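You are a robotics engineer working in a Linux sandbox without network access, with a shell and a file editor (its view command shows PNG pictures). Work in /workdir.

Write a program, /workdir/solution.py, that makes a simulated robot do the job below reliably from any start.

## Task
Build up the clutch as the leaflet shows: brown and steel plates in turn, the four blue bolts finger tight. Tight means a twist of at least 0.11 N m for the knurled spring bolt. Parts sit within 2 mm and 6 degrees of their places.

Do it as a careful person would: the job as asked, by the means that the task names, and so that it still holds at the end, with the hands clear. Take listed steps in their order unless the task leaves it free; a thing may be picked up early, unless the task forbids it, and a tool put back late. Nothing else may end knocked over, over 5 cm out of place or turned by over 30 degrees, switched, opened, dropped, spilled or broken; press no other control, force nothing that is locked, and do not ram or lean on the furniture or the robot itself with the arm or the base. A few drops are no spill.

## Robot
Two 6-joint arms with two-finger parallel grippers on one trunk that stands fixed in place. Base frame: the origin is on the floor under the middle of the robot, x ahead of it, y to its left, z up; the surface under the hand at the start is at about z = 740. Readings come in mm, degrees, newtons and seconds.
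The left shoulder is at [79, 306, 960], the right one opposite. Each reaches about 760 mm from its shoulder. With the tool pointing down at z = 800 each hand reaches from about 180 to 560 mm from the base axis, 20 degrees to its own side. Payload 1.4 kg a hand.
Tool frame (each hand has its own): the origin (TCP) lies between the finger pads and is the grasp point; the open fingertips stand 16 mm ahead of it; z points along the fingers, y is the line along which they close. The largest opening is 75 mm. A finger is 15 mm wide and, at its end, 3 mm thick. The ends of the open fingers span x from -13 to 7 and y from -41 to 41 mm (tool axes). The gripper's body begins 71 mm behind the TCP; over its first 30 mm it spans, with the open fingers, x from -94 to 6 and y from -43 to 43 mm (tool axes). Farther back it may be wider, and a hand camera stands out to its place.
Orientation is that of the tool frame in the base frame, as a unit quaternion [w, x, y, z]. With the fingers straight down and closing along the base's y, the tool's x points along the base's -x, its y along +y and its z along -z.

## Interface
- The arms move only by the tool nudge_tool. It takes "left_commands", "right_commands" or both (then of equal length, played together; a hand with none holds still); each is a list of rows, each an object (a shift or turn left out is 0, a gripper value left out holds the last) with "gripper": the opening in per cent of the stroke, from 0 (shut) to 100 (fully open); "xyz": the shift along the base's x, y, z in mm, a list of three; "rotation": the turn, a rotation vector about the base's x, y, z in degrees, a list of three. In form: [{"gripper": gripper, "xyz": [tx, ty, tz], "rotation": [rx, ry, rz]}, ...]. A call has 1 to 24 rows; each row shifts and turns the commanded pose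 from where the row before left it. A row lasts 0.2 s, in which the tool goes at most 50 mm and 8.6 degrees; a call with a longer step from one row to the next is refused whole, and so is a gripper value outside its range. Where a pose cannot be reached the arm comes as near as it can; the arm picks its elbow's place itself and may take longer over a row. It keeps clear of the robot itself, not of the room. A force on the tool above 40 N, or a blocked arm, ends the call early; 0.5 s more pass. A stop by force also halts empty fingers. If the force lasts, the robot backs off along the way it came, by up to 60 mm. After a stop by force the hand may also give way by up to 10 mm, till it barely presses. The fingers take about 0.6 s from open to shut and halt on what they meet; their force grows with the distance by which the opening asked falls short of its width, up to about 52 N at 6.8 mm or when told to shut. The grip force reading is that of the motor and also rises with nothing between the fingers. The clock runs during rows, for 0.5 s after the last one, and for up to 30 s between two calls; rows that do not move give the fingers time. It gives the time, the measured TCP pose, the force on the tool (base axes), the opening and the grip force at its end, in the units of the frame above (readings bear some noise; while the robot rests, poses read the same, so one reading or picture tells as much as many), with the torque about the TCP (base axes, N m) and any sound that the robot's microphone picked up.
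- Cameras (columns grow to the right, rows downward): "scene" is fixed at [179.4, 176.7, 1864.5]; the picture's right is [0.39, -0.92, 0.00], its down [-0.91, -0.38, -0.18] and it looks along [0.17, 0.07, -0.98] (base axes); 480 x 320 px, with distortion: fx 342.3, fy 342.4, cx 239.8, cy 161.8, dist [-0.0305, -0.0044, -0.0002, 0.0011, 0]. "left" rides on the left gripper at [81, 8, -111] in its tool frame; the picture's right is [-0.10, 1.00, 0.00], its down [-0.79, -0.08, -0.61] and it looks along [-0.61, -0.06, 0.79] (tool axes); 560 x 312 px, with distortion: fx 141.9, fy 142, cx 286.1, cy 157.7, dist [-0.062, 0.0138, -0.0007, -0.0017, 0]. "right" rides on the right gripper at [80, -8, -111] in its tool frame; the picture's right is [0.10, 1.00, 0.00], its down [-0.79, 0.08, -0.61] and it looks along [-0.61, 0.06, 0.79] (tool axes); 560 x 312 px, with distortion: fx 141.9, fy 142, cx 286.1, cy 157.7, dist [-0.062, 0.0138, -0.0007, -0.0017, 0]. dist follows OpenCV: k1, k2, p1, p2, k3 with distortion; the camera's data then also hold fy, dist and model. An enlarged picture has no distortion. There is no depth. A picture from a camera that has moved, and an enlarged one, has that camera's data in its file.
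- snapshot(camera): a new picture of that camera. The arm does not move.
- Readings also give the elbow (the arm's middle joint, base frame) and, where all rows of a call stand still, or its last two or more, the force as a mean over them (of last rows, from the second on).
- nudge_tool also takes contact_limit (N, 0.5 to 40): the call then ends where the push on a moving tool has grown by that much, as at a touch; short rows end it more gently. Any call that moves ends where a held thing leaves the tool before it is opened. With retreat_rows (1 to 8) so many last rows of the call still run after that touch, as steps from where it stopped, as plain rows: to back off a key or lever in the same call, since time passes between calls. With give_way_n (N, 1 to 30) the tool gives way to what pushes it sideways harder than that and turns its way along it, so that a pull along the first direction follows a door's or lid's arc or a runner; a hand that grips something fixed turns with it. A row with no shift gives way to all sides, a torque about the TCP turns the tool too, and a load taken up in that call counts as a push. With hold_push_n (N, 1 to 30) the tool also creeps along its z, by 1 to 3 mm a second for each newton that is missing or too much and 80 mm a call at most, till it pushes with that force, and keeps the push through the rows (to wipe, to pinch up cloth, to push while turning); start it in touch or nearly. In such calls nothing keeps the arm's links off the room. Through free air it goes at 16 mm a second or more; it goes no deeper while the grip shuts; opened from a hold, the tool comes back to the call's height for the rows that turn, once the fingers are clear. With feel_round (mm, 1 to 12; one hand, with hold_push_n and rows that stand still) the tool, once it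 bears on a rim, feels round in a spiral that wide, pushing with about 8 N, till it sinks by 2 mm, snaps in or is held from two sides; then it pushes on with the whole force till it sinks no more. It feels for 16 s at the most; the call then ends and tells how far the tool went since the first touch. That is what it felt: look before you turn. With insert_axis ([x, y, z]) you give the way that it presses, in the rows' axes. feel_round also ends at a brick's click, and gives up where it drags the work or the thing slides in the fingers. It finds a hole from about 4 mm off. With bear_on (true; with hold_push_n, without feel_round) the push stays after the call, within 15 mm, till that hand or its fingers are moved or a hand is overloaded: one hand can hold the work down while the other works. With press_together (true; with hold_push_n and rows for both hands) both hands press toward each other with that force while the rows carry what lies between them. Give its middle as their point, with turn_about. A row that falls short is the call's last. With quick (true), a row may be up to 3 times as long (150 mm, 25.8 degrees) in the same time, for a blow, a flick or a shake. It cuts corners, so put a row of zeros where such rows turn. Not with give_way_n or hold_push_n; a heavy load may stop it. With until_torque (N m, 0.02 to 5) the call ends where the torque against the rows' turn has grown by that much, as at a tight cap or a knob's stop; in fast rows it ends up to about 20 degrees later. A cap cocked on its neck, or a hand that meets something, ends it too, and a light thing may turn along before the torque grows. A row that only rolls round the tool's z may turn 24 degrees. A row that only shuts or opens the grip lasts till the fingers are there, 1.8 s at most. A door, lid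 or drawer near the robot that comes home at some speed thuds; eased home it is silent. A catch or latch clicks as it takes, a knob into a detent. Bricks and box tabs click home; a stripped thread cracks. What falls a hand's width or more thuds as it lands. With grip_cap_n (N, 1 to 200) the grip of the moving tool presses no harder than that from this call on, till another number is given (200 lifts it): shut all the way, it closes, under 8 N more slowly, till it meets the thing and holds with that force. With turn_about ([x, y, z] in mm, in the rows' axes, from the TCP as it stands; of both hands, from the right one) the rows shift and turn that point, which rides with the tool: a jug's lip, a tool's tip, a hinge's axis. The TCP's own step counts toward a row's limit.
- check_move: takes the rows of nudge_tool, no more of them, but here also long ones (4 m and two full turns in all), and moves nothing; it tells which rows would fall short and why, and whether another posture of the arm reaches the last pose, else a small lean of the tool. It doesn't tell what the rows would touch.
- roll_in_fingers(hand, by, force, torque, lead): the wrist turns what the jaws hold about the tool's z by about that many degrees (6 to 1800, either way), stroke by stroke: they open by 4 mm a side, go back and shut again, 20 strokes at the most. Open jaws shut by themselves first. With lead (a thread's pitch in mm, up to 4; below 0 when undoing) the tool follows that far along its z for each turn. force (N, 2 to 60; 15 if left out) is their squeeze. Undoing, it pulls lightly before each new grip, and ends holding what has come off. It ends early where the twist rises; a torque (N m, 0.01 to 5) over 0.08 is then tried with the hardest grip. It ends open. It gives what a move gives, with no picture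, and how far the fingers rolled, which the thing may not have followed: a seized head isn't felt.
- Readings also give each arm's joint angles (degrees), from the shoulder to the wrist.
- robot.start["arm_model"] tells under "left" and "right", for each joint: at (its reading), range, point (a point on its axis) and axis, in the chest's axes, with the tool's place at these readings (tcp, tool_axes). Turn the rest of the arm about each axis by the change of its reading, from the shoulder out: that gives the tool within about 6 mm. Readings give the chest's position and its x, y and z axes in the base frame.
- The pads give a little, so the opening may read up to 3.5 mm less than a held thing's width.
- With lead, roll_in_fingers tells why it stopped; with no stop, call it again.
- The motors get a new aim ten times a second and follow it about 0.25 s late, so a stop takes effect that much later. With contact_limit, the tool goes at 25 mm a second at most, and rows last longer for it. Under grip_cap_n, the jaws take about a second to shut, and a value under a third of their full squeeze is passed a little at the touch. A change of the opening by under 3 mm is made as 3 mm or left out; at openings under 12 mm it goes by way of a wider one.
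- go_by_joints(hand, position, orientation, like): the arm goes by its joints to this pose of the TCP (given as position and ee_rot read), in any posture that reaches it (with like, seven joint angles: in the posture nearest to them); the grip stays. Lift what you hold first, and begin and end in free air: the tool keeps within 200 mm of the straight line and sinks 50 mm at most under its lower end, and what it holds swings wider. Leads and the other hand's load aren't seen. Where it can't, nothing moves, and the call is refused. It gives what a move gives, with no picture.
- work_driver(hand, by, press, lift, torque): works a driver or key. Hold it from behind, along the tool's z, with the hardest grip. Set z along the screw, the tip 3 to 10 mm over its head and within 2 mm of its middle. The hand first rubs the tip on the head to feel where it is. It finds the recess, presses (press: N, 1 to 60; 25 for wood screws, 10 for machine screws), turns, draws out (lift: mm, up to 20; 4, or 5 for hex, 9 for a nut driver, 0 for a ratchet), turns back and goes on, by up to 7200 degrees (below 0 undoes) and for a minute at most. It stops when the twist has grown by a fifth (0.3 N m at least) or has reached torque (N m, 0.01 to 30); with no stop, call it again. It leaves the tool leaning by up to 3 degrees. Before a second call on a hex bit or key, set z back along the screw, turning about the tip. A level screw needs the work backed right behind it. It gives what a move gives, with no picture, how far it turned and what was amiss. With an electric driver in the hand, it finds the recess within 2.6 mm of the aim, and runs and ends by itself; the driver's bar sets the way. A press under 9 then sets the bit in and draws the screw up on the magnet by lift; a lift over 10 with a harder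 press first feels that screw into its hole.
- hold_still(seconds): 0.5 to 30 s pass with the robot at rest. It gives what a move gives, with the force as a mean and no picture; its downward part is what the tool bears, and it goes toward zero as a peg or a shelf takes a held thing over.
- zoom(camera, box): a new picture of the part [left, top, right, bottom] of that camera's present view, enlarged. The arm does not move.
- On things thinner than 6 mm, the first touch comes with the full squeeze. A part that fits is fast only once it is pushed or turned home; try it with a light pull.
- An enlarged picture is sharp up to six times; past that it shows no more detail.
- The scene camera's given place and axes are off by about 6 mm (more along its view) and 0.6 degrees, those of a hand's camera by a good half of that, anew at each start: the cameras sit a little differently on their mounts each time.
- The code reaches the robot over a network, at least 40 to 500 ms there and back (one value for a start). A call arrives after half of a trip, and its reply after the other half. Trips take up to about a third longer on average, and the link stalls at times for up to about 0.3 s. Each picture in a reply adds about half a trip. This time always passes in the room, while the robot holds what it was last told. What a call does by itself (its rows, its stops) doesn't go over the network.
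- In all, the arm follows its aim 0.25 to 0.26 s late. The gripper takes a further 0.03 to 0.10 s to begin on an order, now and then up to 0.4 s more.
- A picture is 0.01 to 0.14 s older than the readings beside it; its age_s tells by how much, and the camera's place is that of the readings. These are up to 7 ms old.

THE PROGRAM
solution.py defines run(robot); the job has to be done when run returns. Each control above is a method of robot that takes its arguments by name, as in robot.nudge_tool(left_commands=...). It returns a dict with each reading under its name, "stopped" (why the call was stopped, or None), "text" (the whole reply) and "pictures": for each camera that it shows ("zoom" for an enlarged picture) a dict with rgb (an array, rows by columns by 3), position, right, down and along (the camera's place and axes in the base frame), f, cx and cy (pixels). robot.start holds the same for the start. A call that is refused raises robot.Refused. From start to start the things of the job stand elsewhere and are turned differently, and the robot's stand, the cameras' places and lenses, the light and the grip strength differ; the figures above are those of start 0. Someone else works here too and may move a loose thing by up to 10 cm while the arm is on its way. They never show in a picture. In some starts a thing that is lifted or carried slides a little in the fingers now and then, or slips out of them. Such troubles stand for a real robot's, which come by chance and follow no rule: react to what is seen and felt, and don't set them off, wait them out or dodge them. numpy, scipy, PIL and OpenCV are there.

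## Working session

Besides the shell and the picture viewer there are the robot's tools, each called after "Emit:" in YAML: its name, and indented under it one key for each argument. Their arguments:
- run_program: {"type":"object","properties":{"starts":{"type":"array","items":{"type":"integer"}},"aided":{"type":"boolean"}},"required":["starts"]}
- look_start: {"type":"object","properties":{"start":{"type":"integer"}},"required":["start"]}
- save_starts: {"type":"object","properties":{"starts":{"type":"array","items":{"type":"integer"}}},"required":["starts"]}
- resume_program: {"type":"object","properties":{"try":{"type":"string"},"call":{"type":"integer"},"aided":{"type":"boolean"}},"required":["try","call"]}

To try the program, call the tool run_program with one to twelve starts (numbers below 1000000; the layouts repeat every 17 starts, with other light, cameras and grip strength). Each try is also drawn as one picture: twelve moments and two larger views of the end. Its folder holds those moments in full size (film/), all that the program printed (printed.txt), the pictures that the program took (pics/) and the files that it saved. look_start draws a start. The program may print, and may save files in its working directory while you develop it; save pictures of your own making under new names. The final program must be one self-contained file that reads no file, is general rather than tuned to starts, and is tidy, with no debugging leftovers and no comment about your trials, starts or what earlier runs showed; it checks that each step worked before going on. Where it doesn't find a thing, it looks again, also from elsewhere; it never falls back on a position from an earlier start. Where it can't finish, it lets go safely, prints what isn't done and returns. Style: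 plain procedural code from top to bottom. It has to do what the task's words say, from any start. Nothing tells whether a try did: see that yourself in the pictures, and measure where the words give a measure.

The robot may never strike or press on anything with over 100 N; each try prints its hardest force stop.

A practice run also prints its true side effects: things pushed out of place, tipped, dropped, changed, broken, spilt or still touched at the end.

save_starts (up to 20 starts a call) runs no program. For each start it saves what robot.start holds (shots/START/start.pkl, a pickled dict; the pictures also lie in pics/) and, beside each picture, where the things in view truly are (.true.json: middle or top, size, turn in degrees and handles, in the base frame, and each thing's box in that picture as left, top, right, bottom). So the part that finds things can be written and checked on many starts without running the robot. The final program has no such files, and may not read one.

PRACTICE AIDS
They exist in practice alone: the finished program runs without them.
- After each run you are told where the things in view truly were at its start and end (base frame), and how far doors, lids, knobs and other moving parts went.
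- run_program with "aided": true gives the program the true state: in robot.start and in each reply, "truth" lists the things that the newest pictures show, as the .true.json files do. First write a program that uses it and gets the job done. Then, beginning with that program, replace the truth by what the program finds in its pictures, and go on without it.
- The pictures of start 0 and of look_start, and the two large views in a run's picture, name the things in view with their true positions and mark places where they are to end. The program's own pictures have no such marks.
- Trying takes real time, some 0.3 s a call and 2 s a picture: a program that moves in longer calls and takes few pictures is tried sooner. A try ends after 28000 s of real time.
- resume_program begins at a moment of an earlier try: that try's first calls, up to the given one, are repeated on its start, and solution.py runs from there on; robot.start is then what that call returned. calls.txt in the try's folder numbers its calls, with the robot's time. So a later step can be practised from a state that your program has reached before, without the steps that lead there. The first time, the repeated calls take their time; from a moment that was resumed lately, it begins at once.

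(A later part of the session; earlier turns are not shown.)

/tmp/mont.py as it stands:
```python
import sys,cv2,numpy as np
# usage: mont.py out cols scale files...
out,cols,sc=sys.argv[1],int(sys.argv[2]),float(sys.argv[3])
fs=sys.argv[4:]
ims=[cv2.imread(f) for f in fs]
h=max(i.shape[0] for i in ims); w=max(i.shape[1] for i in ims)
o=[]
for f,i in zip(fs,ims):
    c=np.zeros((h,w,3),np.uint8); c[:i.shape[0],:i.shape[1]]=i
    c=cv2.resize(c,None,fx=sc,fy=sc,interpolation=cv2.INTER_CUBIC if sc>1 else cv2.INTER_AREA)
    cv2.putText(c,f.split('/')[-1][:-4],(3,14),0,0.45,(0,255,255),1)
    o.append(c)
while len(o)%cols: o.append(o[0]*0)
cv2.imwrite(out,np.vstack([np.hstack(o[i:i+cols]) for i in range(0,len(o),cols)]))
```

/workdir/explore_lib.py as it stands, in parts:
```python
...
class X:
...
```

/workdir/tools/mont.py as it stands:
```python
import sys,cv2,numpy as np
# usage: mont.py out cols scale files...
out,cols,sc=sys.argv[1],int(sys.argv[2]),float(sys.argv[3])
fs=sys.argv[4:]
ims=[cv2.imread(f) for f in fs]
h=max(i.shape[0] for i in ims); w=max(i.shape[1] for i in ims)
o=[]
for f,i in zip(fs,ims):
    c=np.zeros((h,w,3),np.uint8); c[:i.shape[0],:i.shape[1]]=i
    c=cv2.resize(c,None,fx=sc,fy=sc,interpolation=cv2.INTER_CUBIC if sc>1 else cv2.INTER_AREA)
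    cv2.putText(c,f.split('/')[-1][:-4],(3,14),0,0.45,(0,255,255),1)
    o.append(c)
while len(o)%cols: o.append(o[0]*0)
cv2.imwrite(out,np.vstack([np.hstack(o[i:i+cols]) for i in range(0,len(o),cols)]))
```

Emit:
run_program:
  starts: [0]
  aided: true

```text
start 0: the program ran to its end; ended at 133 s after 112 calls; force stops 0; side effects: none; picture: runs/008_start0/film.png
truly, at the start (base frame, mm): clutch basket on its stand middle [499.0, 291.0, 773.0], turned -92.0 degrees; brown friction plate middle [469.0, 674.0, 752.0], turned -68.0 degrees; steel drive plate middle [477.0, 47.0, 752.0], turned -90.0 degrees; brown friction plate middle [468.0, 520.0, 752.0], turned -68.0 degrees; steel drive plate middle [323.0, 47.0, 752.0], turned -90.0 degrees; brown friction plate middle [315.0, 675.0, 752.0], turned -68.0 degrees; steel drive plate middle [323.0, -107.0, 752.0], turned -90.0 degrees; brown friction plate middle [314.0, 521.0, 752.0], turned -68.0 degrees; clutch push rod middle [271.0, 372.0, 762.0], turned -97.0 degrees; clutch pusher middle [264.0, 321.0, 754.0], turned -97.0 degrees; needle thrust bearing middle [258.0, 269.0, 752.0], turned -97.0 degrees; thrust washer middle [251.0, 217.0, 752.0], turned -97.0 degrees; red pressure plate middle [477.0, -107.0, 761.0], turned -90.0 degrees; clutch spring middle [358.0, 361.0, 759.0], turned -97.0 degrees; clutch spring middle [352.0, 310.0, 759.0], turned -97.0 degrees; clutch spring middle [345.0, 258.0, 759.0], turned -97.0 degrees
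truly, at the end (base frame, mm): clutch basket on its stand middle [499.0, 291.0, 773.0], turned -92.0 degrees; brown friction plate middle [469.0, 674.0, 752.0], turned -68.0 degrees; steel drive plate middle [477.0, 47.0, 752.0], turned -90.0 degrees; brown friction plate middle [468.0, 520.0, 752.0], turned -68.0 degrees; steel drive plate middle [323.0, 47.0, 752.0], turned -90.0 degrees; brown friction plate middle [315.0, 675.0, 752.0], turned -68.0 degrees; steel drive plate middle [323.0, -107.0, 752.0], turned -90.0 degrees; brown friction plate middle [314.0, 521.0, 752.0], turned -68.0 degrees; clutch push rod middle [271.0, 372.0, 762.0], turned -97.0 degrees; clutch pusher middle [264.0, 321.0, 754.0], turned -97.0 degrees; needle thrust bearing middle [258.0, 269.0, 752.0], turned -97.0 degrees; thrust washer middle [251.0, 217.0, 752.0], turned -97.0 degrees; red pressure plate middle [477.0, -107.0, 761.0], turned -90.0 degrees; clutch spring middle [358.0, 361.0, 759.0], turned -97.0 degrees; clutch spring middle [352.0, 310.0, 759.0], turned -97.0 degrees; clutch spring middle [345.0, 258.0, 759.0], turned -97.0 degrees
14a [283, 66, 377, 138] (312, 560, 3) 580.3 90.9 392.4 real 0.9
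  zoom G_14b [186, 66, 280, 137] (312, 560, 3) 589.1 509.6 397.5 real 0.7
  zoom G_15 [231, 61, 335, 144] (312, 560, 3) 513.5 290.8 361.4 real 0.9
  zoom G_15a [275, 89, 369, 154] (312, 560, 3) 657.5 106.3 329.0 real 0.7
  zoom G_15b [174, 33, 286, 123] (312, 560, 3) 453.8 469.6 423.0 real 0.6
  zoom G_16 [232, 59, 332, 139] (312, 560, 3) 531.1 295.1 381.6 real 1.2
  zoom G_16a [273, 23, 385, 113] (312, 560, 3) 447.7 133.8 453.3 real 0.7
  zoom G_16b [202, 91, 296, 153] (312, 560, 3) 691.8 466.3 334.5 real 0.8
  zoom G_17 [234, 57, 335, 138] (312, 560, 3) 523.3 285.1 384.5 real 0.8
  zoom G_17a [287, 61, 381, 135] (312, 560, 3) 560.6 80.1 401.4 real 0.7
  zoom G_17b [187, 61, 281, 134] (312, 560, 3) 571.0 498.7 407.2 real 0.7
  zoom G_18 [231, 63, 334, 145] (312, 560, 3) 519.8 292.8 358.2 real 1.3
  zoom G_18a [274, 90, 368, 155] (312, 560, 3) 657.5 111.4 324.0 real 0.8
  zoom G_18b [174, 35, 285, 124] (312, 560, 3) 459.1 473.4 420.9 real 0.9
  zoom G_19 [232, 59, 332, 139] (312, 560, 3) 531.1 295.1 381.6 real 0.9
  zoom G_19a [273, 23, 385, 113] (312, 560, 3) 447.7 133.8 453.3 real 1.1
  zoom G_19b [203, 91, 297, 152] (312, 560, 3) 703.3 464.1 340.0 real 1.1
  zoom S_20 [217, 47, 352, 155] (312, 560, 3) 391.0 283.6 319.0 real 1.0
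  zoom S_21 [217, 50, 358, 163] (312, 560, 3) 374.3 275.0 297.4 real 1.1
skip S 180 75 25 [507.  61. 814.] None
  zoom S_22 [219, 39, 365, 156] (312, 560, 3) 358.4 262.8 316.0 real 1.4
  zoom S_23 [218, 49, 354, 157] (312, 560, 3) 391.4 279.3 313.5 real 0.9
  zoom S_24 [217, 49, 358, 162] (312, 560, 3) 374.3 274.9 300.2 real 1.0
skip R 170 80 25 [513. -90. 811.] None
  zoom R_25 [225, 44, 360, 152] (312, 560, 3) 389.1 260.2 327.4 real 1.6
  zoom R_26 [227, 57, 349, 155] (312, 560, 3) 433.4 272.9 319.8 real 1.1
  zoom R_27 [234, 63, 343, 150] (312, 560, 3) 490.2 270.4 338.4 real 1.2
cyc 0 [-1.7 -1.5  2.1] [-0.5 -2.3 -2.8] [-1.4 -2.2 -8.1] [ 0.9 -2.2 10.8]
cyc 0 [-0.9 -1.5  1.8] [-0.9 -2.2 -2.2] [-1.2 -1.9 -6.6] [ 0.3 -1.8 12. ]
cyc 0 [-1.  -1.5  2.6] [-1.2 -2.  -2.6] [-1.3 -2.  -8.1] [ 0.5 -2.2 12.5]
cyc 0 [-0.7 -2.8  3. ] [-1.1 -2.3 -2.7] [-1.5 -2.3 -6.6] [ 1.  -1.7 13.6]
cyc 25 [-1.6 -1.4  2.7] [-1.6 -1.6 -2.1] [-2.3 -1.6 -7.6] [ 1.3 -1.9 12.8]
cyc 25 [-2.4 -2.2  2.4] [-1.6 -2.2 -2.1] [-1.3 -1.3 -6.1] [ 0.4 -1.6 13.4]
cyc 25 [-2.1 -2.   3. ] [-2.6 -2.1 -1.5] [-1.9 -2.1 -6.2] [ 0.3 -2.1 14.1]
cyc 25 [-1.5 -2.1  4.3] [-1.6 -1.4 -1.2] [-1.4 -1.8 -5.6] [ 1.7 -1.9 13.4]
```

```bash
cd /workdir/runs/008_start0; ls *.png | tr '\n' ' '; grep skip printed.txt; python3 /workdir/tools/mont.py /tmp/a.png 3 1 B_01.png B_01a.png B_02.png B_03a.png B_05.png B_05a.png B_06.png B_06a.png B_08a.png B_09.png B_09a.png B_07a.png
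```

```text
B_01.png B_01a.png B_02.png B_02a.png B_03.png B_03a.png B_04.png B_04a.png B_05.png B_05a.png B_06.png B_06a.png B_07.png B_07a.png B_08.png B_08a.png B_09.png B_09a.png G_14.png G_14a.png G_14b.png G_15.png G_15a.png G_15b.png G_16.png G_16a.png G_16b.png G_17.png G_17a.png G_17b.png G_18.png G_18a.png G_18b.png G_19.png G_19a.png G_19b.png R_25.png R_26.png R_27.png S_20.png S_21.png S_22.png S_23.png S_24.png Y_10.png Y_11.png Y_12.png Y_13.png film.png skip B 190 75 0 [529. 291. 862.] [ 1.00118602 71.39987084 19.2288045  89.97123306 89.98951633  1.00113113]
skip Y 180 80 35 [499. 542. 811.] None
skip Y 180 80 35 [500. 696. 811.] None
skip Y 170 55 65 [475. 688. 813.] None
skip Y 180 80 35 [346. 697. 811.] None
skip S 180 75 25 [507.  61. 814.] None
skip R 170 80 25 [513. -90. 811.] None
```

View /tmp/a.png

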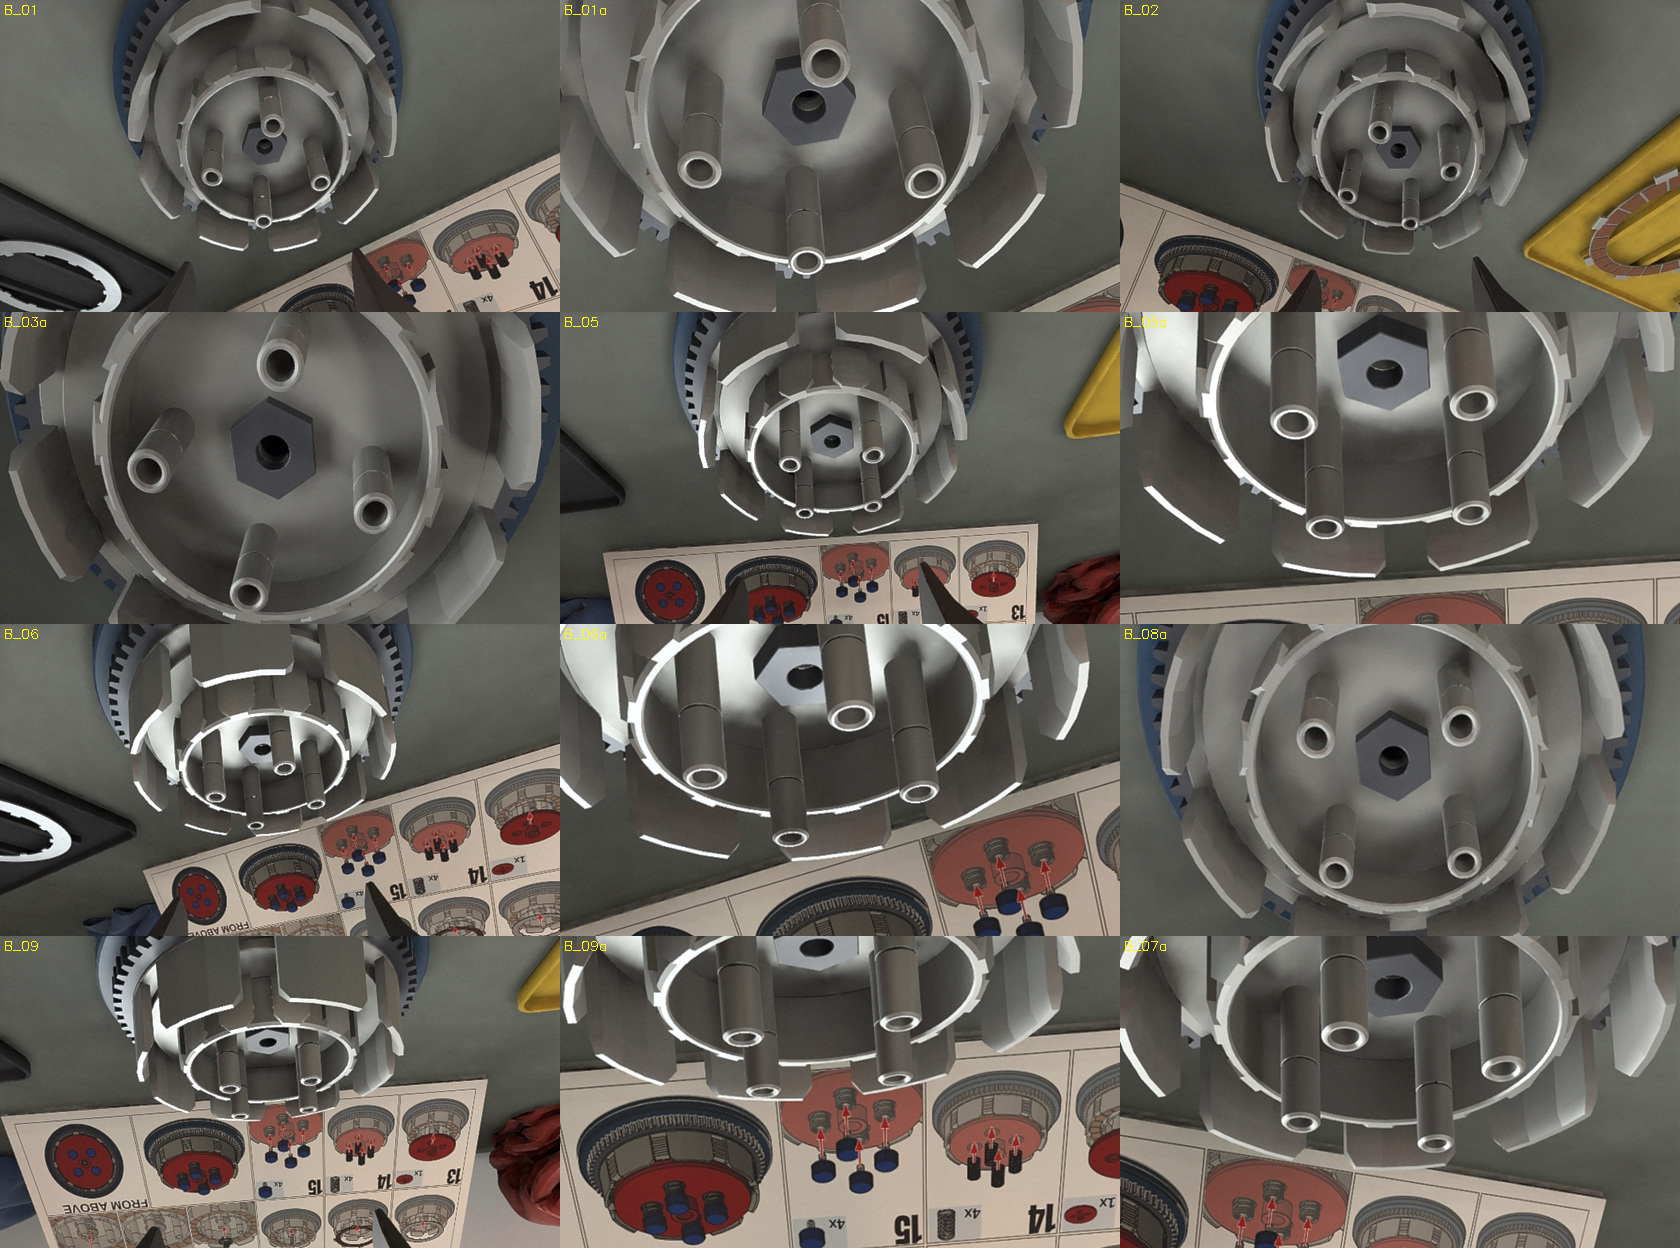

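```bash
cd /workdir/runs/008_start0; python3 /workdir/tools/mont.py /tmp/a.png 3 1 G_14.png G_15a.png G_16b.png G_18a.png G_19b.png G_17.png R_25.png R_26.png R_27.png S_20.png Y_10.png Y_11.png
```

```text
(no output)
```

View /tmp/a.png

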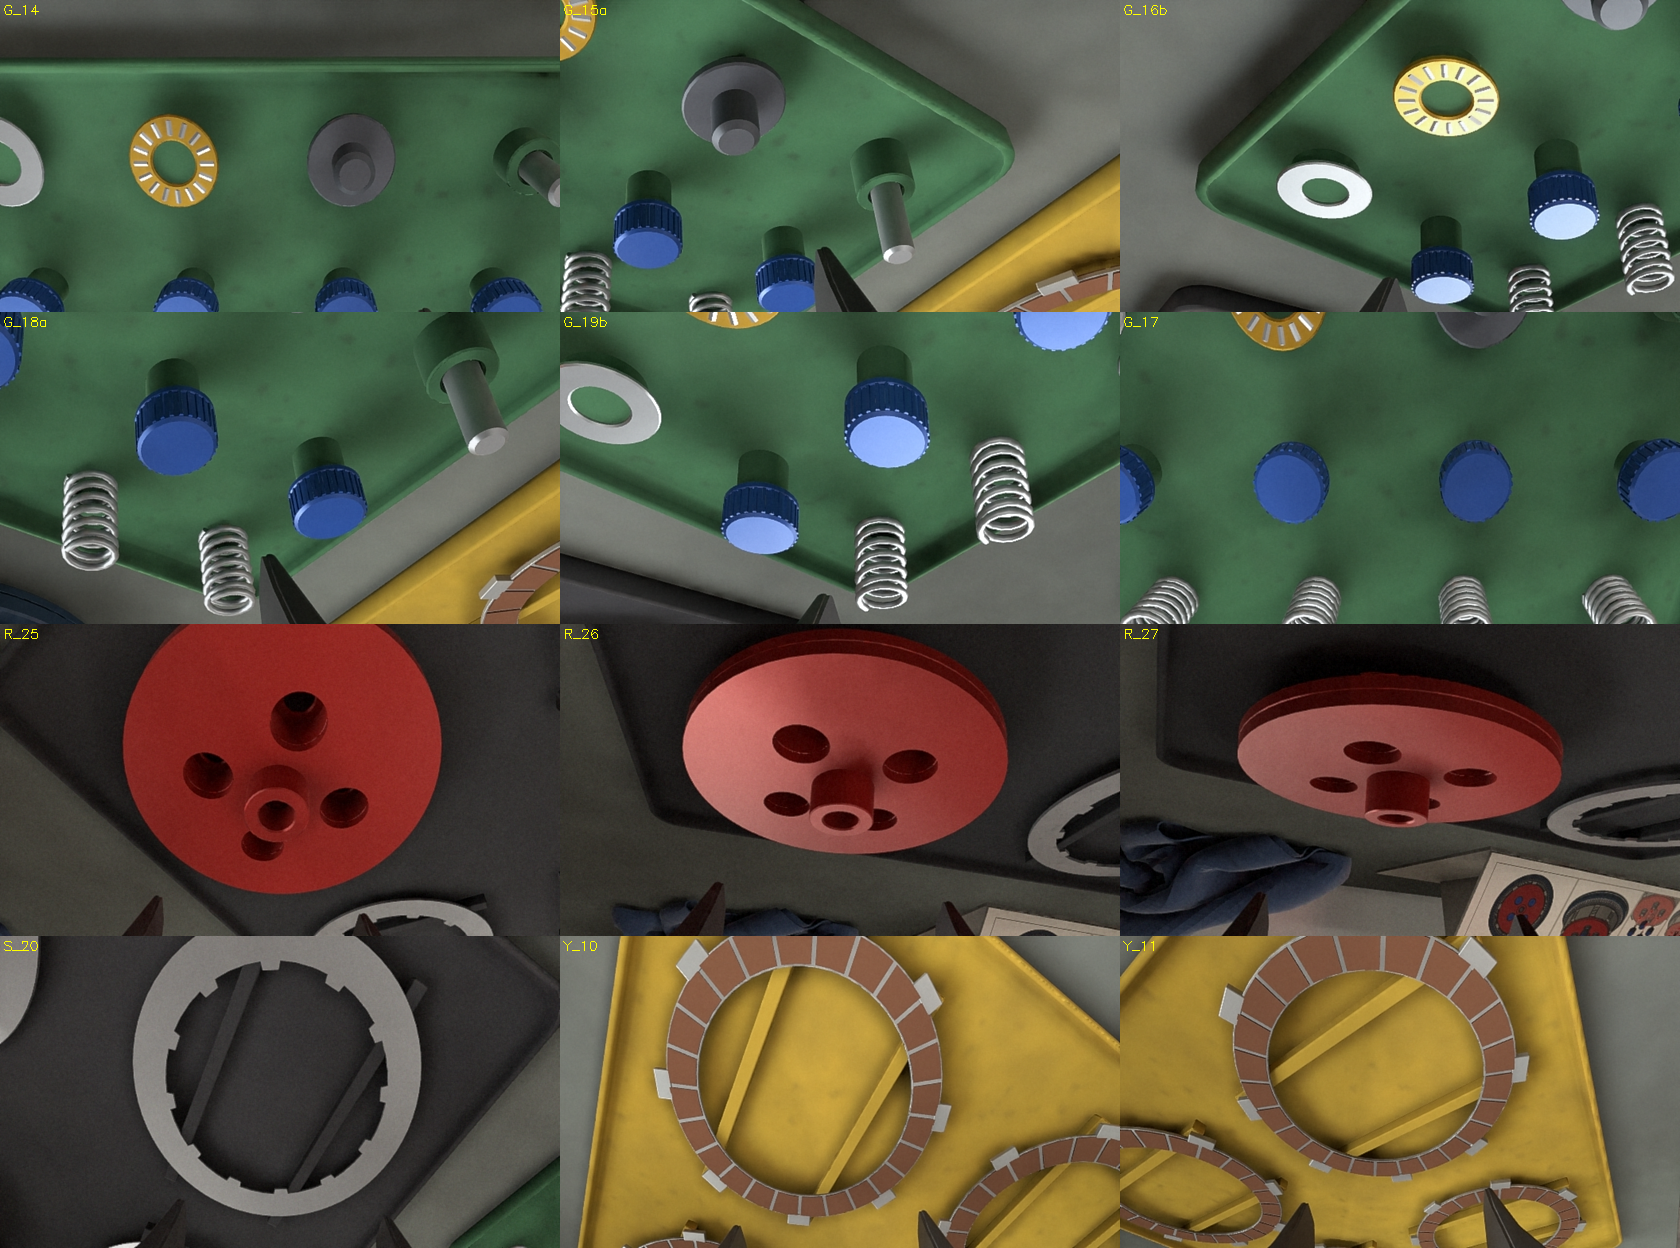

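```bash
mkdir -p /workdir/src; cd /workdir; cat > src/a_geom.py <<'E'
import numpy as np
import cv2
from scipy.spatial.transform import Rotation


# ---------------------------------------------------------------- geometry

def rot(axis, degrees):
    """Rotation matrix about the x, y or z axis (0, 1, 2)."""
    c, s = np.cos(np.radians(degrees)), np.sin(np.radians(degrees))
    i, j = (axis + 1) % 3, (axis + 2) % 3
    R = np.eye(3)
    R[i, i], R[i, j], R[j, i], R[j, j] = c, -s, s, c
    return R


def frame(position=(0, 0, 0), R=None):
    T = np.eye(4)
    T[:3, 3] = position
    if R is not None:
        T[:3, :3] = R
    return T


def inv(T):
    return frame(-T[:3, :3].T @ T[:3, 3], T[:3, :3].T)


def apply(T, points):
    return np.asarray(points, float) @ T[:3, :3].T + T[:3, 3]


def exp6(v):
    """Frame of a shift (mm) and a rotation vector (degrees)."""
    return frame(v[:3], cv2.Rodrigues(np.radians(np.asarray(v[3:], float)))[0])


def log6(T):
    return np.r_[T[:3, 3], Rotation.from_matrix(T[:3, :3]).as_rotvec(degrees=True)]


def flat(x, y, z, yaw=0.0):
    return frame((x, y, z), rot(2, yaw))


def yaw_of(T):
    return np.degrees(np.arctan2(T[1, 0] - T[0, 1], T[0, 0] + T[1, 1]))


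def tilt_of(T):
    return np.degrees(np.arccos(np.clip(T[2, 2], -1, 1)))


def wrap(angle, period=360.0):
    return (angle + period / 2) % period - period / 2


def polar(radius, degrees, z=0.0):
    return np.array([radius * np.cos(np.radians(degrees)), radius * np.sin(np.radians(degrees)), z])
E
cat > tools/dev.py <<'E'
import sys,pickle,numpy as np,cv2,glob,os
from scipy.spatial.transform import Rotation
def load_src(*names):
    g={}
    for n in names: exec(compile(open('/workdir/src/'+n+'.py').read(),n,'exec'),g)
    return g
def cam_of(p):
    T=np.eye(4); R=np.array([p['right'],p['down'],p['along']]).T
    T[:3,:3]=Rotation.from_matrix(R).as_matrix(); T[:3,3]=p['position']; return T
def rectify(p,T_obj_in_cam,z,half,res=0.2,c=(0,0)):
    a=np.arange(-half,half,res); X,Y=np.meshgrid(a+c[0],-a+c[1])
    P=np.stack([X,Y,X*0+z],-1)@T_obj_in_cam[:3,:3].T+T_obj_in_cam[:3,3]
    u=(P[...,0]/P[...,2]*p['f']+p['cx']).astype('f4'); v=(P[...,1]/P[...,2]*p['f']+p['cy']).astype('f4')
    return cv2.remap(np.ascontiguousarray(p['rgb'][:,:,::-1]),u,v,cv2.INTER_CUBIC)
def grid(ims,cols,out):
    h=max(i.shape[0] for i in ims); w=max(i.shape[1] for i in ims); o=[]
    for i in ims:
        c=np.zeros((h,w,3),np.uint8); c[:i.shape[0],:i.shape[1]]=i; o.append(c)
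    while len(o)%cols: o.append(o[0]*0)
    cv2.imwrite(out,np.vstack([np.hstack(o[i:i+cols]) for i in range(0,len(o),cols)]))
E
cat > /tmp/t.py <<'E'
import sys; sys.path.insert(0,'/workdir/tools')
from dev import *
globals().update(load_src('a_geom'))
from scipy.optimize import least_squares
L={e[0]:e for e in pickle.load(open('runs/008_start0/log.pkl','rb'))}
# hand-picked post centres (+ bore centre)
obs={'B_01a':[(266,64),(140,168),(246,261),(364,180),(249,104)],
 'B_03a':[(280,54),(149,158),(248,282),(373,200),(273,140)],
 'B_05a':[(174,111),(204,215),(351,199),(352,91),(265,61)],
 'B_08a':[(195,114),(215,248),(344,238),(341,102),(273,135)],
 'B_06a':[(291,90),(145,152),(231,213),(358,168),(244,53)]}
ang={'B_01a':[135,225,315,45],'B_03a':[225,315,45,135],'B_05a':[225,315,45,135],'B_08a':[225,315,45,135],'B_06a':[135,225,315,45]}
def pr(p,X): return np.c_[X[:,0]/X[:,2]*p['f']+p['cx'],X[:,1]/X[:,2]*p['f']+p['cy']]
names=list(obs)
B=flat(499,291,740,-2)
def res(x):
    o=[]
    for i,n in enumerate(names):
        p=L[n][3]; T=inv(cam_of(p)@exp6(x[2+6*i:8+6*i]))@B
        P=np.array([polar(x[0],a,66) for a in ang[n]]+[[0,0,x[1]]])
        o+=list((pr(p,apply(T,P))-obs[n]).ravel())+list(x[2+6*i:8+6*i]*[.05,.05,.05,.02,.02,.02])
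    return np.array(o)
r=least_squares(res,np.r_[26,40,np.zeros(30)]); print(r.x[:2],r.fun.std()); print(r.x[2:].reshape(-1,6).round(1))
ims=[]
for n in ['B_03','B_08']:
    i=names.index(n+'a'); p=L[n+'a'][3]; T=inv(cam_of(p)@exp6(r.x[2+6*i:8+6*i]))@B
    im=rectify(p,T,56,80,0.2)
    for rr in (40,45,60,65): cv2.circle(im,(400,400),rr*5,(0,255,0),1)
    ims.append(im)
grid(ims,2,'/tmp/a.png')
E
python3 /tmp/t.py
```

```text
[26.25759067 36.92138923] 0.40407265900745304
[[  0.3  -7.3  -3.   -3.1   1.2   2.7]
 [ 15.2  -9.   -0.7  -2.6  -3.3  -1.1]
 [  4.5  -6.1  -4.6  -3.9  -0.7   1.3]
 [  3.  -16.7   0.7  -4.6  -0.3   1.2]
 [  3.3   1.2  -4.1  -2.2   0.2   3.3]]
```

View /tmp/a.png

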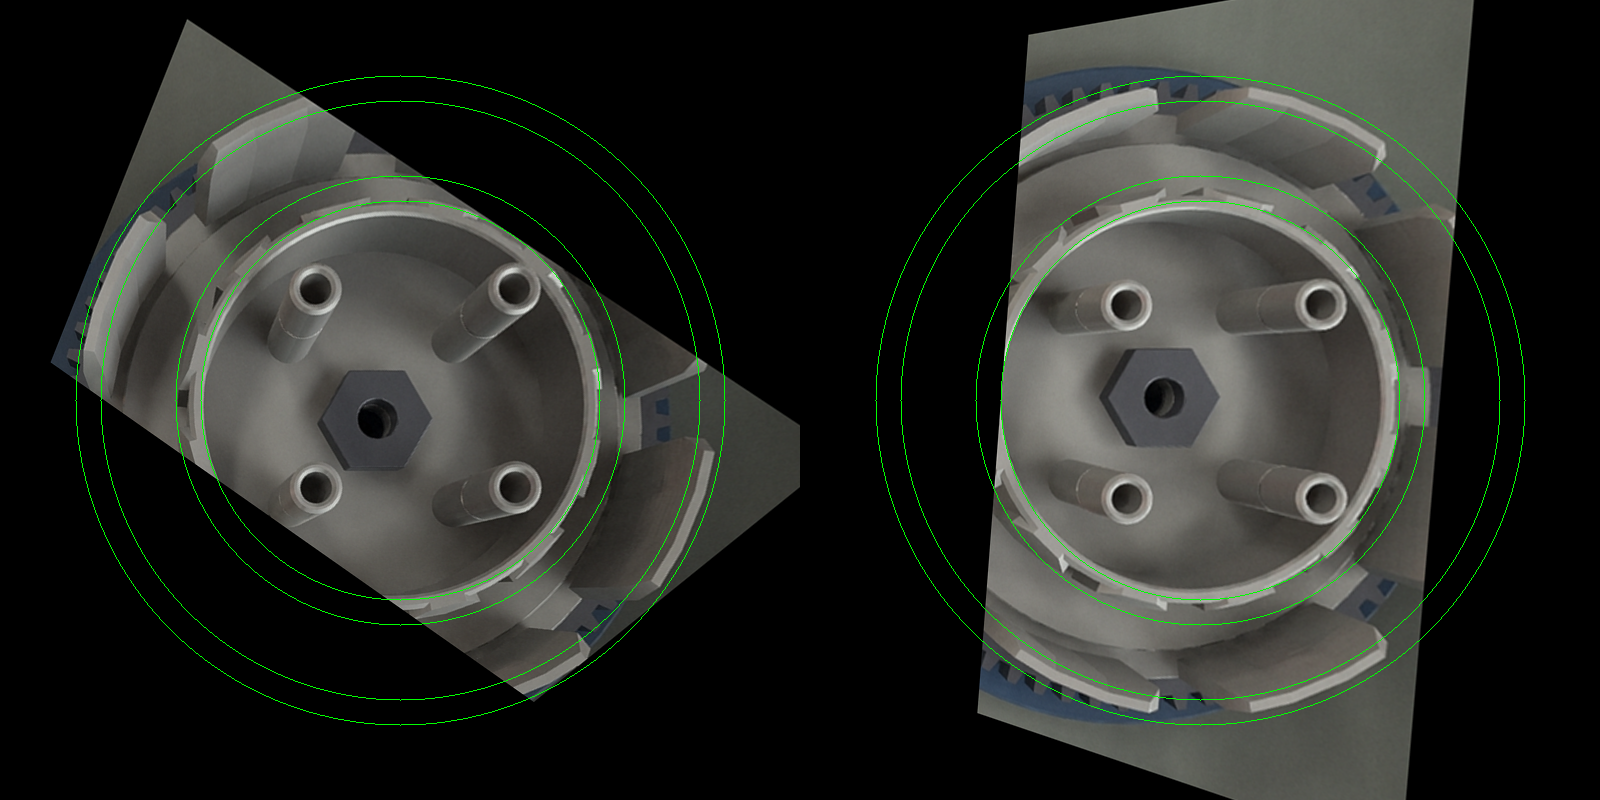

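```bash
cd /workdir; cat > src/b_edges.py <<'E'


# ---------------------------------------------------------------- fitting shapes to pictures
# An edge sample is a row: point (3), tangent (3), colour weights (3).  The weighted colour is
# higher on the tangent's left as seen from outside; weights of zero accept any contrast.

LIGHT = np.array([1.0, 1.0, 1.0]) / 3
RED = np.array([1.0, -0.6, -0.4])
BLUE = np.array([-0.7, -0.3, 1.0])
NOT_GREEN = np.array([0.6, -1.0, 0.4])
ANY = np.zeros(3)


def arc(radius, z, colour, centre=(0, 0), start=0.0, end=360.0, step=1.5):
    """Samples of a level arc; the colour is higher inside it."""
    count = max(2, int(np.radians(end - start) * radius / step))
    a = np.radians(start + (np.arange(count) + 0.5) / count * (end - start))
    c, s, zero = np.cos(a), np.sin(a), np.zeros(count)
    return np.c_[centre[0] + radius * c, centre[1] + radius * s, zero + z, -s, c, zero, np.tile(colour, (count, 1))]


def line(a, b, colour, step=1.5):
    a, b = np.asarray(a, float), np.asarray(b, float)
    length = np.linalg.norm(b - a)
    count = max(1, int(round(length / step)))
    along = (np.arange(count)[:, None] + 0.5) / count
    return np.c_[a + along * (b - a), np.tile((b - a) / length, (count, 1)), np.tile(colour, (count, 1))]


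def repeated(edges, count, first=0.0):
    """The samples, repeated evenly round the z axis."""
    turns = [rot(2, first + 360.0 * i / count).T for i in range(count)]
    return np.vstack([np.c_[edges[:, :3] @ R, edges[:, 3:6] @ R, edges[:, 6:]] for R in turns])


def bearing_of(eye, centre=(0, 0)):
    return np.degrees(np.arctan2(eye[1] - centre[1], eye[0] - centre[0]))


def flanks(radius, low, high, colour, eye, centre=(0, 0), step=1.0):
    """The two outline edges of an upright cylinder seen from the eye; the colour is higher inside."""
    middle = np.array([centre[0], centre[1], 0.0])
    half = np.degrees(np.arccos(min(1.0, radius / max(1e-6, np.hypot(*(eye[:2] - middle[:2]))))))
    a = bearing_of(eye, centre)
    return np.vstack([line(middle + polar(radius, a + half, low), middle + polar(radius, a + half, high), colour, step),
                      line(middle + polar(radius, a - half, high), middle + polar(radius, a - half, low), colour, step)])


def near_arc(radius, z, colour, eye, centre=(0, 0), half=70.0, step=1.0):
    a = bearing_of(eye, centre)
    return arc(radius, z, colour, centre, a - half, a + half, step)


def far_arc(radius, z, colour, eye, centre=(0, 0), half=90.0, step=1.0):
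    a = bearing_of(eye, centre) + 180
    return arc(radius, z, colour, centre, a - half, a + half, step)


def behind_tube(points, eye, outer, low, high, inner=0.0, centre=(0, 0)):
    """Which points are hidden from the eye by an upright tube or cylinder."""
    ray = eye - points
    start = points[:, :2] - centre
    rise = np.where(np.abs(ray[:, 2]) < 1e-6, 1e-6, ray[:, 2])
    t0, t1 = (low - points[:, 2]) / rise, (high - points[:, 2]) / rise
    first = np.maximum(np.minimum(t0, t1), 1.2 / np.linalg.norm(ray, axis=1))
    last = np.minimum(np.maximum(t0, t1), 1.0)
    nearest = np.clip(-(start * ray[:, :2]).sum(1) / np.maximum((ray[:, :2] ** 2).sum(1), 1e-9), first, last)
    least, at_first, at_last = [np.linalg.norm(start + t[:, None] * ray[:, :2], axis=1) for t in (nearest, first, last)]
    return (first < last) & (least < outer) & (np.maximum(at_first, at_last) > inner)


def make_view(picture):
    image = cv2.GaussianBlur(np.asarray(picture["rgb"], np.float32), (0, 0), 0.7)
    return {"image": image, "f": float(picture["f"]), "centre": np.array([picture["cx"], picture["cy"]], float)}


def project(view, points):
    return points[..., :2] / np.maximum(points[..., 2:], 1.0) * view["f"] + view["centre"]


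def sample(image, pixels):
    shape = pixels.shape[:-1]
    grid = pixels.reshape(shape[0], -1, 2).astype(np.float32)
    return cv2.remap(image, grid, None, cv2.INTER_LINEAR, borderMode=cv2.BORDER_REPLICATE).reshape(*shape, -1)


def in_picture(view, pixels, margin=3):
    height, width = view["image"].shape[:2]
    return (pixels > margin).all(-1) & (pixels[..., 0] < width - 1 - margin) & (pixels[..., 1] < height - 1 - margin)


def edges_in_view(view, T, edges):
    """Pixels and normals of the samples that fall into the picture, with their indices."""
    points = apply(T, edges[:, :3])
    pixels = project(view, points)
    tangent = project(view, points + 0.1 * edges[:, 3:6] @ T[:3, :3].T) - pixels
    length = np.linalg.norm(tangent, axis=1)
    keep = np.flatnonzero(in_picture(view, pixels) & (points[:, 2] > 20) & (length * points[:, 2] > 0.02 * view["f"]))
    tangent = tangent[keep] / length[keep, None]
    return keep, pixels[keep], np.c_[tangent[:, 1], -tangent[:, 0]]


def match_edges(view, pixels, normals, colours, reach):
    """For each sample, the offset along its normal to the best edge within reach, and that edge's strength."""
    steps = np.arange(-np.ceil(reach) - 2, np.ceil(reach) + 3)
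    along = np.c_[-normals[:, 1], normals[:, 0]]
    where = pixels[:, None] + steps[None, :, None] * normals[:, None]
    profile = sum(sample(view["image"], where + k * along[:, None]) for k in (-1.2, 0.0, 1.2)) / 3
    slope = (profile[:, 2:] - profile[:, :-2]) / 2
    signed = np.abs(colours).sum(1) > 0
    response = np.where(signed[:, None], (slope * colours[:, None]).sum(2), np.linalg.norm(slope, axis=2) / 1.7)
    before, at, after = response[:, :-2], response[:, 1:-1], response[:, 2:]
    strength = at / (profile[:, 2:-2].mean(2) + 25)
    peak = (at >= before) & (at > after) & (strength > 0.008)
    rating = np.where(peak, np.sqrt(np.maximum(strength, 0)) * np.exp(-0.5 * (steps[2:-2] / (0.75 * reach)) ** 2), 0)
    rows, best = np.arange(len(pixels)), rating.argmax(1)
    b, m, a = before[rows, best], at[rows, best], after[rows, best]
    offset = steps[2:-2][best] + np.clip(0.5 * (b - a) / np.minimum(b - 2 * m + a, -1e-6), -0.5, 0.5)
    return offset, np.where(rating[rows, best] > 0, strength[rows, best], 0.0)


def edge_equations(views, T, edges, reach):
    """Rows of pixel offsets against a small move of the shape in its own frame, for all pictures."""
    rows, offsets, strengths = [np.zeros((0, 6))], [np.zeros(0)], [np.zeros(0)]
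    for view in views:
        keep, pixels, normals = edges_in_view(view, T, edges)
        if len(keep) == 0:
            continue
        offset, strength = match_edges(view, pixels, normals, edges[keep, 6:], reach)
        points = apply(T, edges[keep, :3])
        pull = np.c_[normals, -(normals * points[:, :2]).sum(1) / points[:, 2]] * view["f"] / points[:, 2:]
        pull = pull @ T[:3, :3]
        rows.append(np.c_[pull, np.radians(np.cross(edges[keep, :3], pull))])
        offsets.append(offset)
        strengths.append(strength)
    return np.vstack(rows), np.concatenate(offsets), np.concatenate(strengths)


def fit_shape(views, shape, T, spread, reaches=(6, 4, 3, 2, 2), expected=None, hidden=None):
    """Refines the pose T (shape in camera) on the pictures' edges.

    shape(eye) gives the edge samples; hidden(points in camera) tells which are covered by something else.
    The pose is drawn toward `expected`, with `spread` as its standard deviations (or its information matrix).
    Returns the pose, the share of samples that met an edge, their number, and the information matrix."""
    expected = T if expected is None else expected
    prior = np.diag(1.0 / np.asarray(spread, float) ** 2) if np.ndim(spread) == 1 else spread
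    share, count, information = 0.0, 0, np.zeros((6, 6))
    for reach in reaches:
        edges = shape(inv(T)[:3, 3])
        if hidden is not None:
            edges = edges[~hidden(apply(T, edges[:, :3]))]
        rows, offset, strength = edge_equations(views, T, edges, reach)
        if len(rows) < 12:
            return T, 0.0, 0, np.zeros((6, 6))
        trust = np.minimum(strength / 0.03, 1.0)
        drift = log6(inv(expected) @ T)
        move = np.zeros(6)
        for width in (1.2 * reach, 0.8 * reach, max(1.2, 0.5 * reach)):
            weight = trust * np.maximum(0, 1 - ((offset - rows @ move) / width) ** 2) ** 2
            weight /= max(1.0, 0.5 * reach) ** 2
            information = rows.T @ (rows * weight[:, None])
            move = np.linalg.solve(information + prior, rows.T @ (weight * offset) - prior @ drift)
        T = T @ exp6(move)
        met = (strength > 0) & (np.abs(offset - rows @ move) < 1.0)
        share, count = float(met.mean()), int(met.sum())
    return T, share, count, information
E
cat >> tools/dev.py <<'E'
def overlay(G,p,T,edges,sc=2,reach=2,crop=None):
    v=G['make_view'](p); im=cv2.resize(np.ascontiguousarray(p['rgb'][:,:,::-1]),None,fx=sc,fy=sc,interpolation=cv2.INTER_CUBIC)
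    keep,px,n=G['edges_in_view'](v,T,edges)
    if len(keep):
        off,st=G['match_edges'](v,px,n,edges[keep,6:],reach)
        for u,o,s in zip(px,off,st):
            c=(0,255,0) if s>0 and abs(o)<1 else (0,0,255)
            cv2.circle(im,tuple(np.round(((u+.5)*sc-.5)*8).astype(int)),8,c,-1,cv2.LINE_AA,3)
    return im
def calibrate(G,items,shape,D,free,reaches=(5,4,3,2,2,2),spread=(30,30,30,10,10,10),fixed_pose=None):
    """items: list of [views,T]; joint fit of dims and poses"""
    inv,apply,exp6=G['inv'],G['apply'],G['exp6']
    for reach in reaches:
        n=len(free); H=np.zeros((n+6*len(items),)*2); b=np.zeros(len(H)); rs=[]
        for i,it in enumerate(items):
            views,T=it[0],it[1]; eye=inv(T)[:3,3]; E=shape(eye,D)
            dE=[]
            for k in free:
                for h in(1e-4,-1e-4,1e-6):
                    E2=shape(eye,{**D,k:D[k]+h})
                    if E2.shape==E.shape: dE.append((E2[:,:3]-E[:,:3])/h); break
                else: dE.append(E[:,:3]*0)
            for v in views:
                keep,px,nn=G['edges_in_view'](v,T,E)
                if len(keep)<3: continue
                rows,off,st=G['edge_equations']([v],T,E,reach)
                J=np.c_[np.array([(rows[:,:3]*d[keep]).sum(1) for d in dE]).reshape(n,len(keep)).T,rows]
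                w=np.minimum(st/0.03,1)*np.maximum(0,1-(off/(max(1.3,reach*0.9)))**2)**2
                idx=list(range(n))+list(range(n+6*i,n+6*i+6))
                H[np.ix_(idx,idx)]+=J.T@(J*w[:,None]); b[idx]+=J.T@(w*off); rs+=list(np.where(st>0,off,9))
        H+=np.diag(np.r_[np.ones(n)*0.3,np.tile(1/np.array(spread,float)**2,len(items))])
        x=np.linalg.solve(H,b)
        for k,d in zip(free,x): D[k]+=d
        for i,it in enumerate(items): it[1]=it[1]@exp6(x[n+6*i:n+6*i+6])
    rs=np.array(rs); sd=np.sqrt(np.diag(np.linalg.inv(H)))[:n]*0.5
    print('inl %.2f rms %.2f'%((abs(rs)<1).mean(),rs[abs(rs)<1.5].std()),' '.join('%s=%.2f(%.2f)'%(k,D[k],s) for k,s in zip(free,sd)))
E
cat > /tmp/t2.py <<'E'
exec(open('/tmp/t.py').read().split("ims=[]")[0])
G=load_src('a_geom','b_edges'); globals().update(G)
D=dict(pcd=27,pz=66,pro=4.6,pri=3.0,pr=5.0,hz=55,hi=39,fi=61,fo=63.5,fz=56,fa=13,nz=37,nr=10.5,br=4.3,sr=80,sz=8,ho=42)
def basket(eye,D):
    posts=[polar(D['pcd'],a)[:2] for a in(45,135,225,315)]
    E=[]
    for c in posts:
        E+=[arc(D['pri'],D['pz'],-LIGHT,c,step=.8),far_arc(D['pro'],D['pz'],LIGHT,eye,c,step=.8)]
    top=np.vstack(E)
    E=[arc(D['hi'],D['hz'],-LIGHT),repeated(arc(D['ho'],D['hz'],LIGHT,start=9,end=21),12),
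       repeated(np.vstack([arc(D['fi'],D['fz'],-LIGHT,start=22.5-D['fa'],end=22.5+D['fa']),arc(D['fo'],D['fz'],LIGHT,start=22.5-D['fa'],end=22.5+D['fa'])]),8),
       arc(D['br'],D['nz'],-LIGHT,step=.8)]
    E=np.vstack(E); h=np.zeros(len(E),bool)
    for c in posts: h|=behind_tube(E[:,:3],eye,5.5,20,66,centre=c)
    h|=behind_tube(E[:,:3],eye,42,20,54,39.5)&(E[:,2]<50)
    return np.vstack([top,E[~h]])
items=[]
for i,n in enumerate(names):
    p=L[n][3]; T=inv(cam_of(p)@exp6(r.x[2+6*i:8+6*i]))@B
    items.append([[make_view(p),make_view(L[n[:-1]][3])],T,n])
D['pcd']=r.x[0]
calibrate(G,items,basket,D,['pro','pri','hz','hi','fi','fo','fz','nz','br','ho'],reaches=(12,10,8,6,5,4,3,2,2,2))
grid([overlay(G,L[it[2]][3],it[1],basket(inv(it[1])[:3,3],D),1.5) for it in items]+[overlay(G,L[items[2][2][:-1]][3],items[2][1],basket(inv(items[2][1])[:3,3],D),1.5)],2,'/tmp/a.png')
pickle.dump((D,[(it[2],it[1]) for it in items]),open('/tmp/bk.pkl','wb'))
E
python3 /tmp/t2.py | tail -1
```

```text
inl 0.76 rms 0.57 pro=4.81(0.01) pri=2.92(0.01) hz=51.33(0.02) hi=38.99(0.01) fi=61.46(0.02) fo=63.74(0.02) fz=54.75(0.02) nz=37.18(0.03) br=4.32(0.01) ho=42.46(0.02)
```

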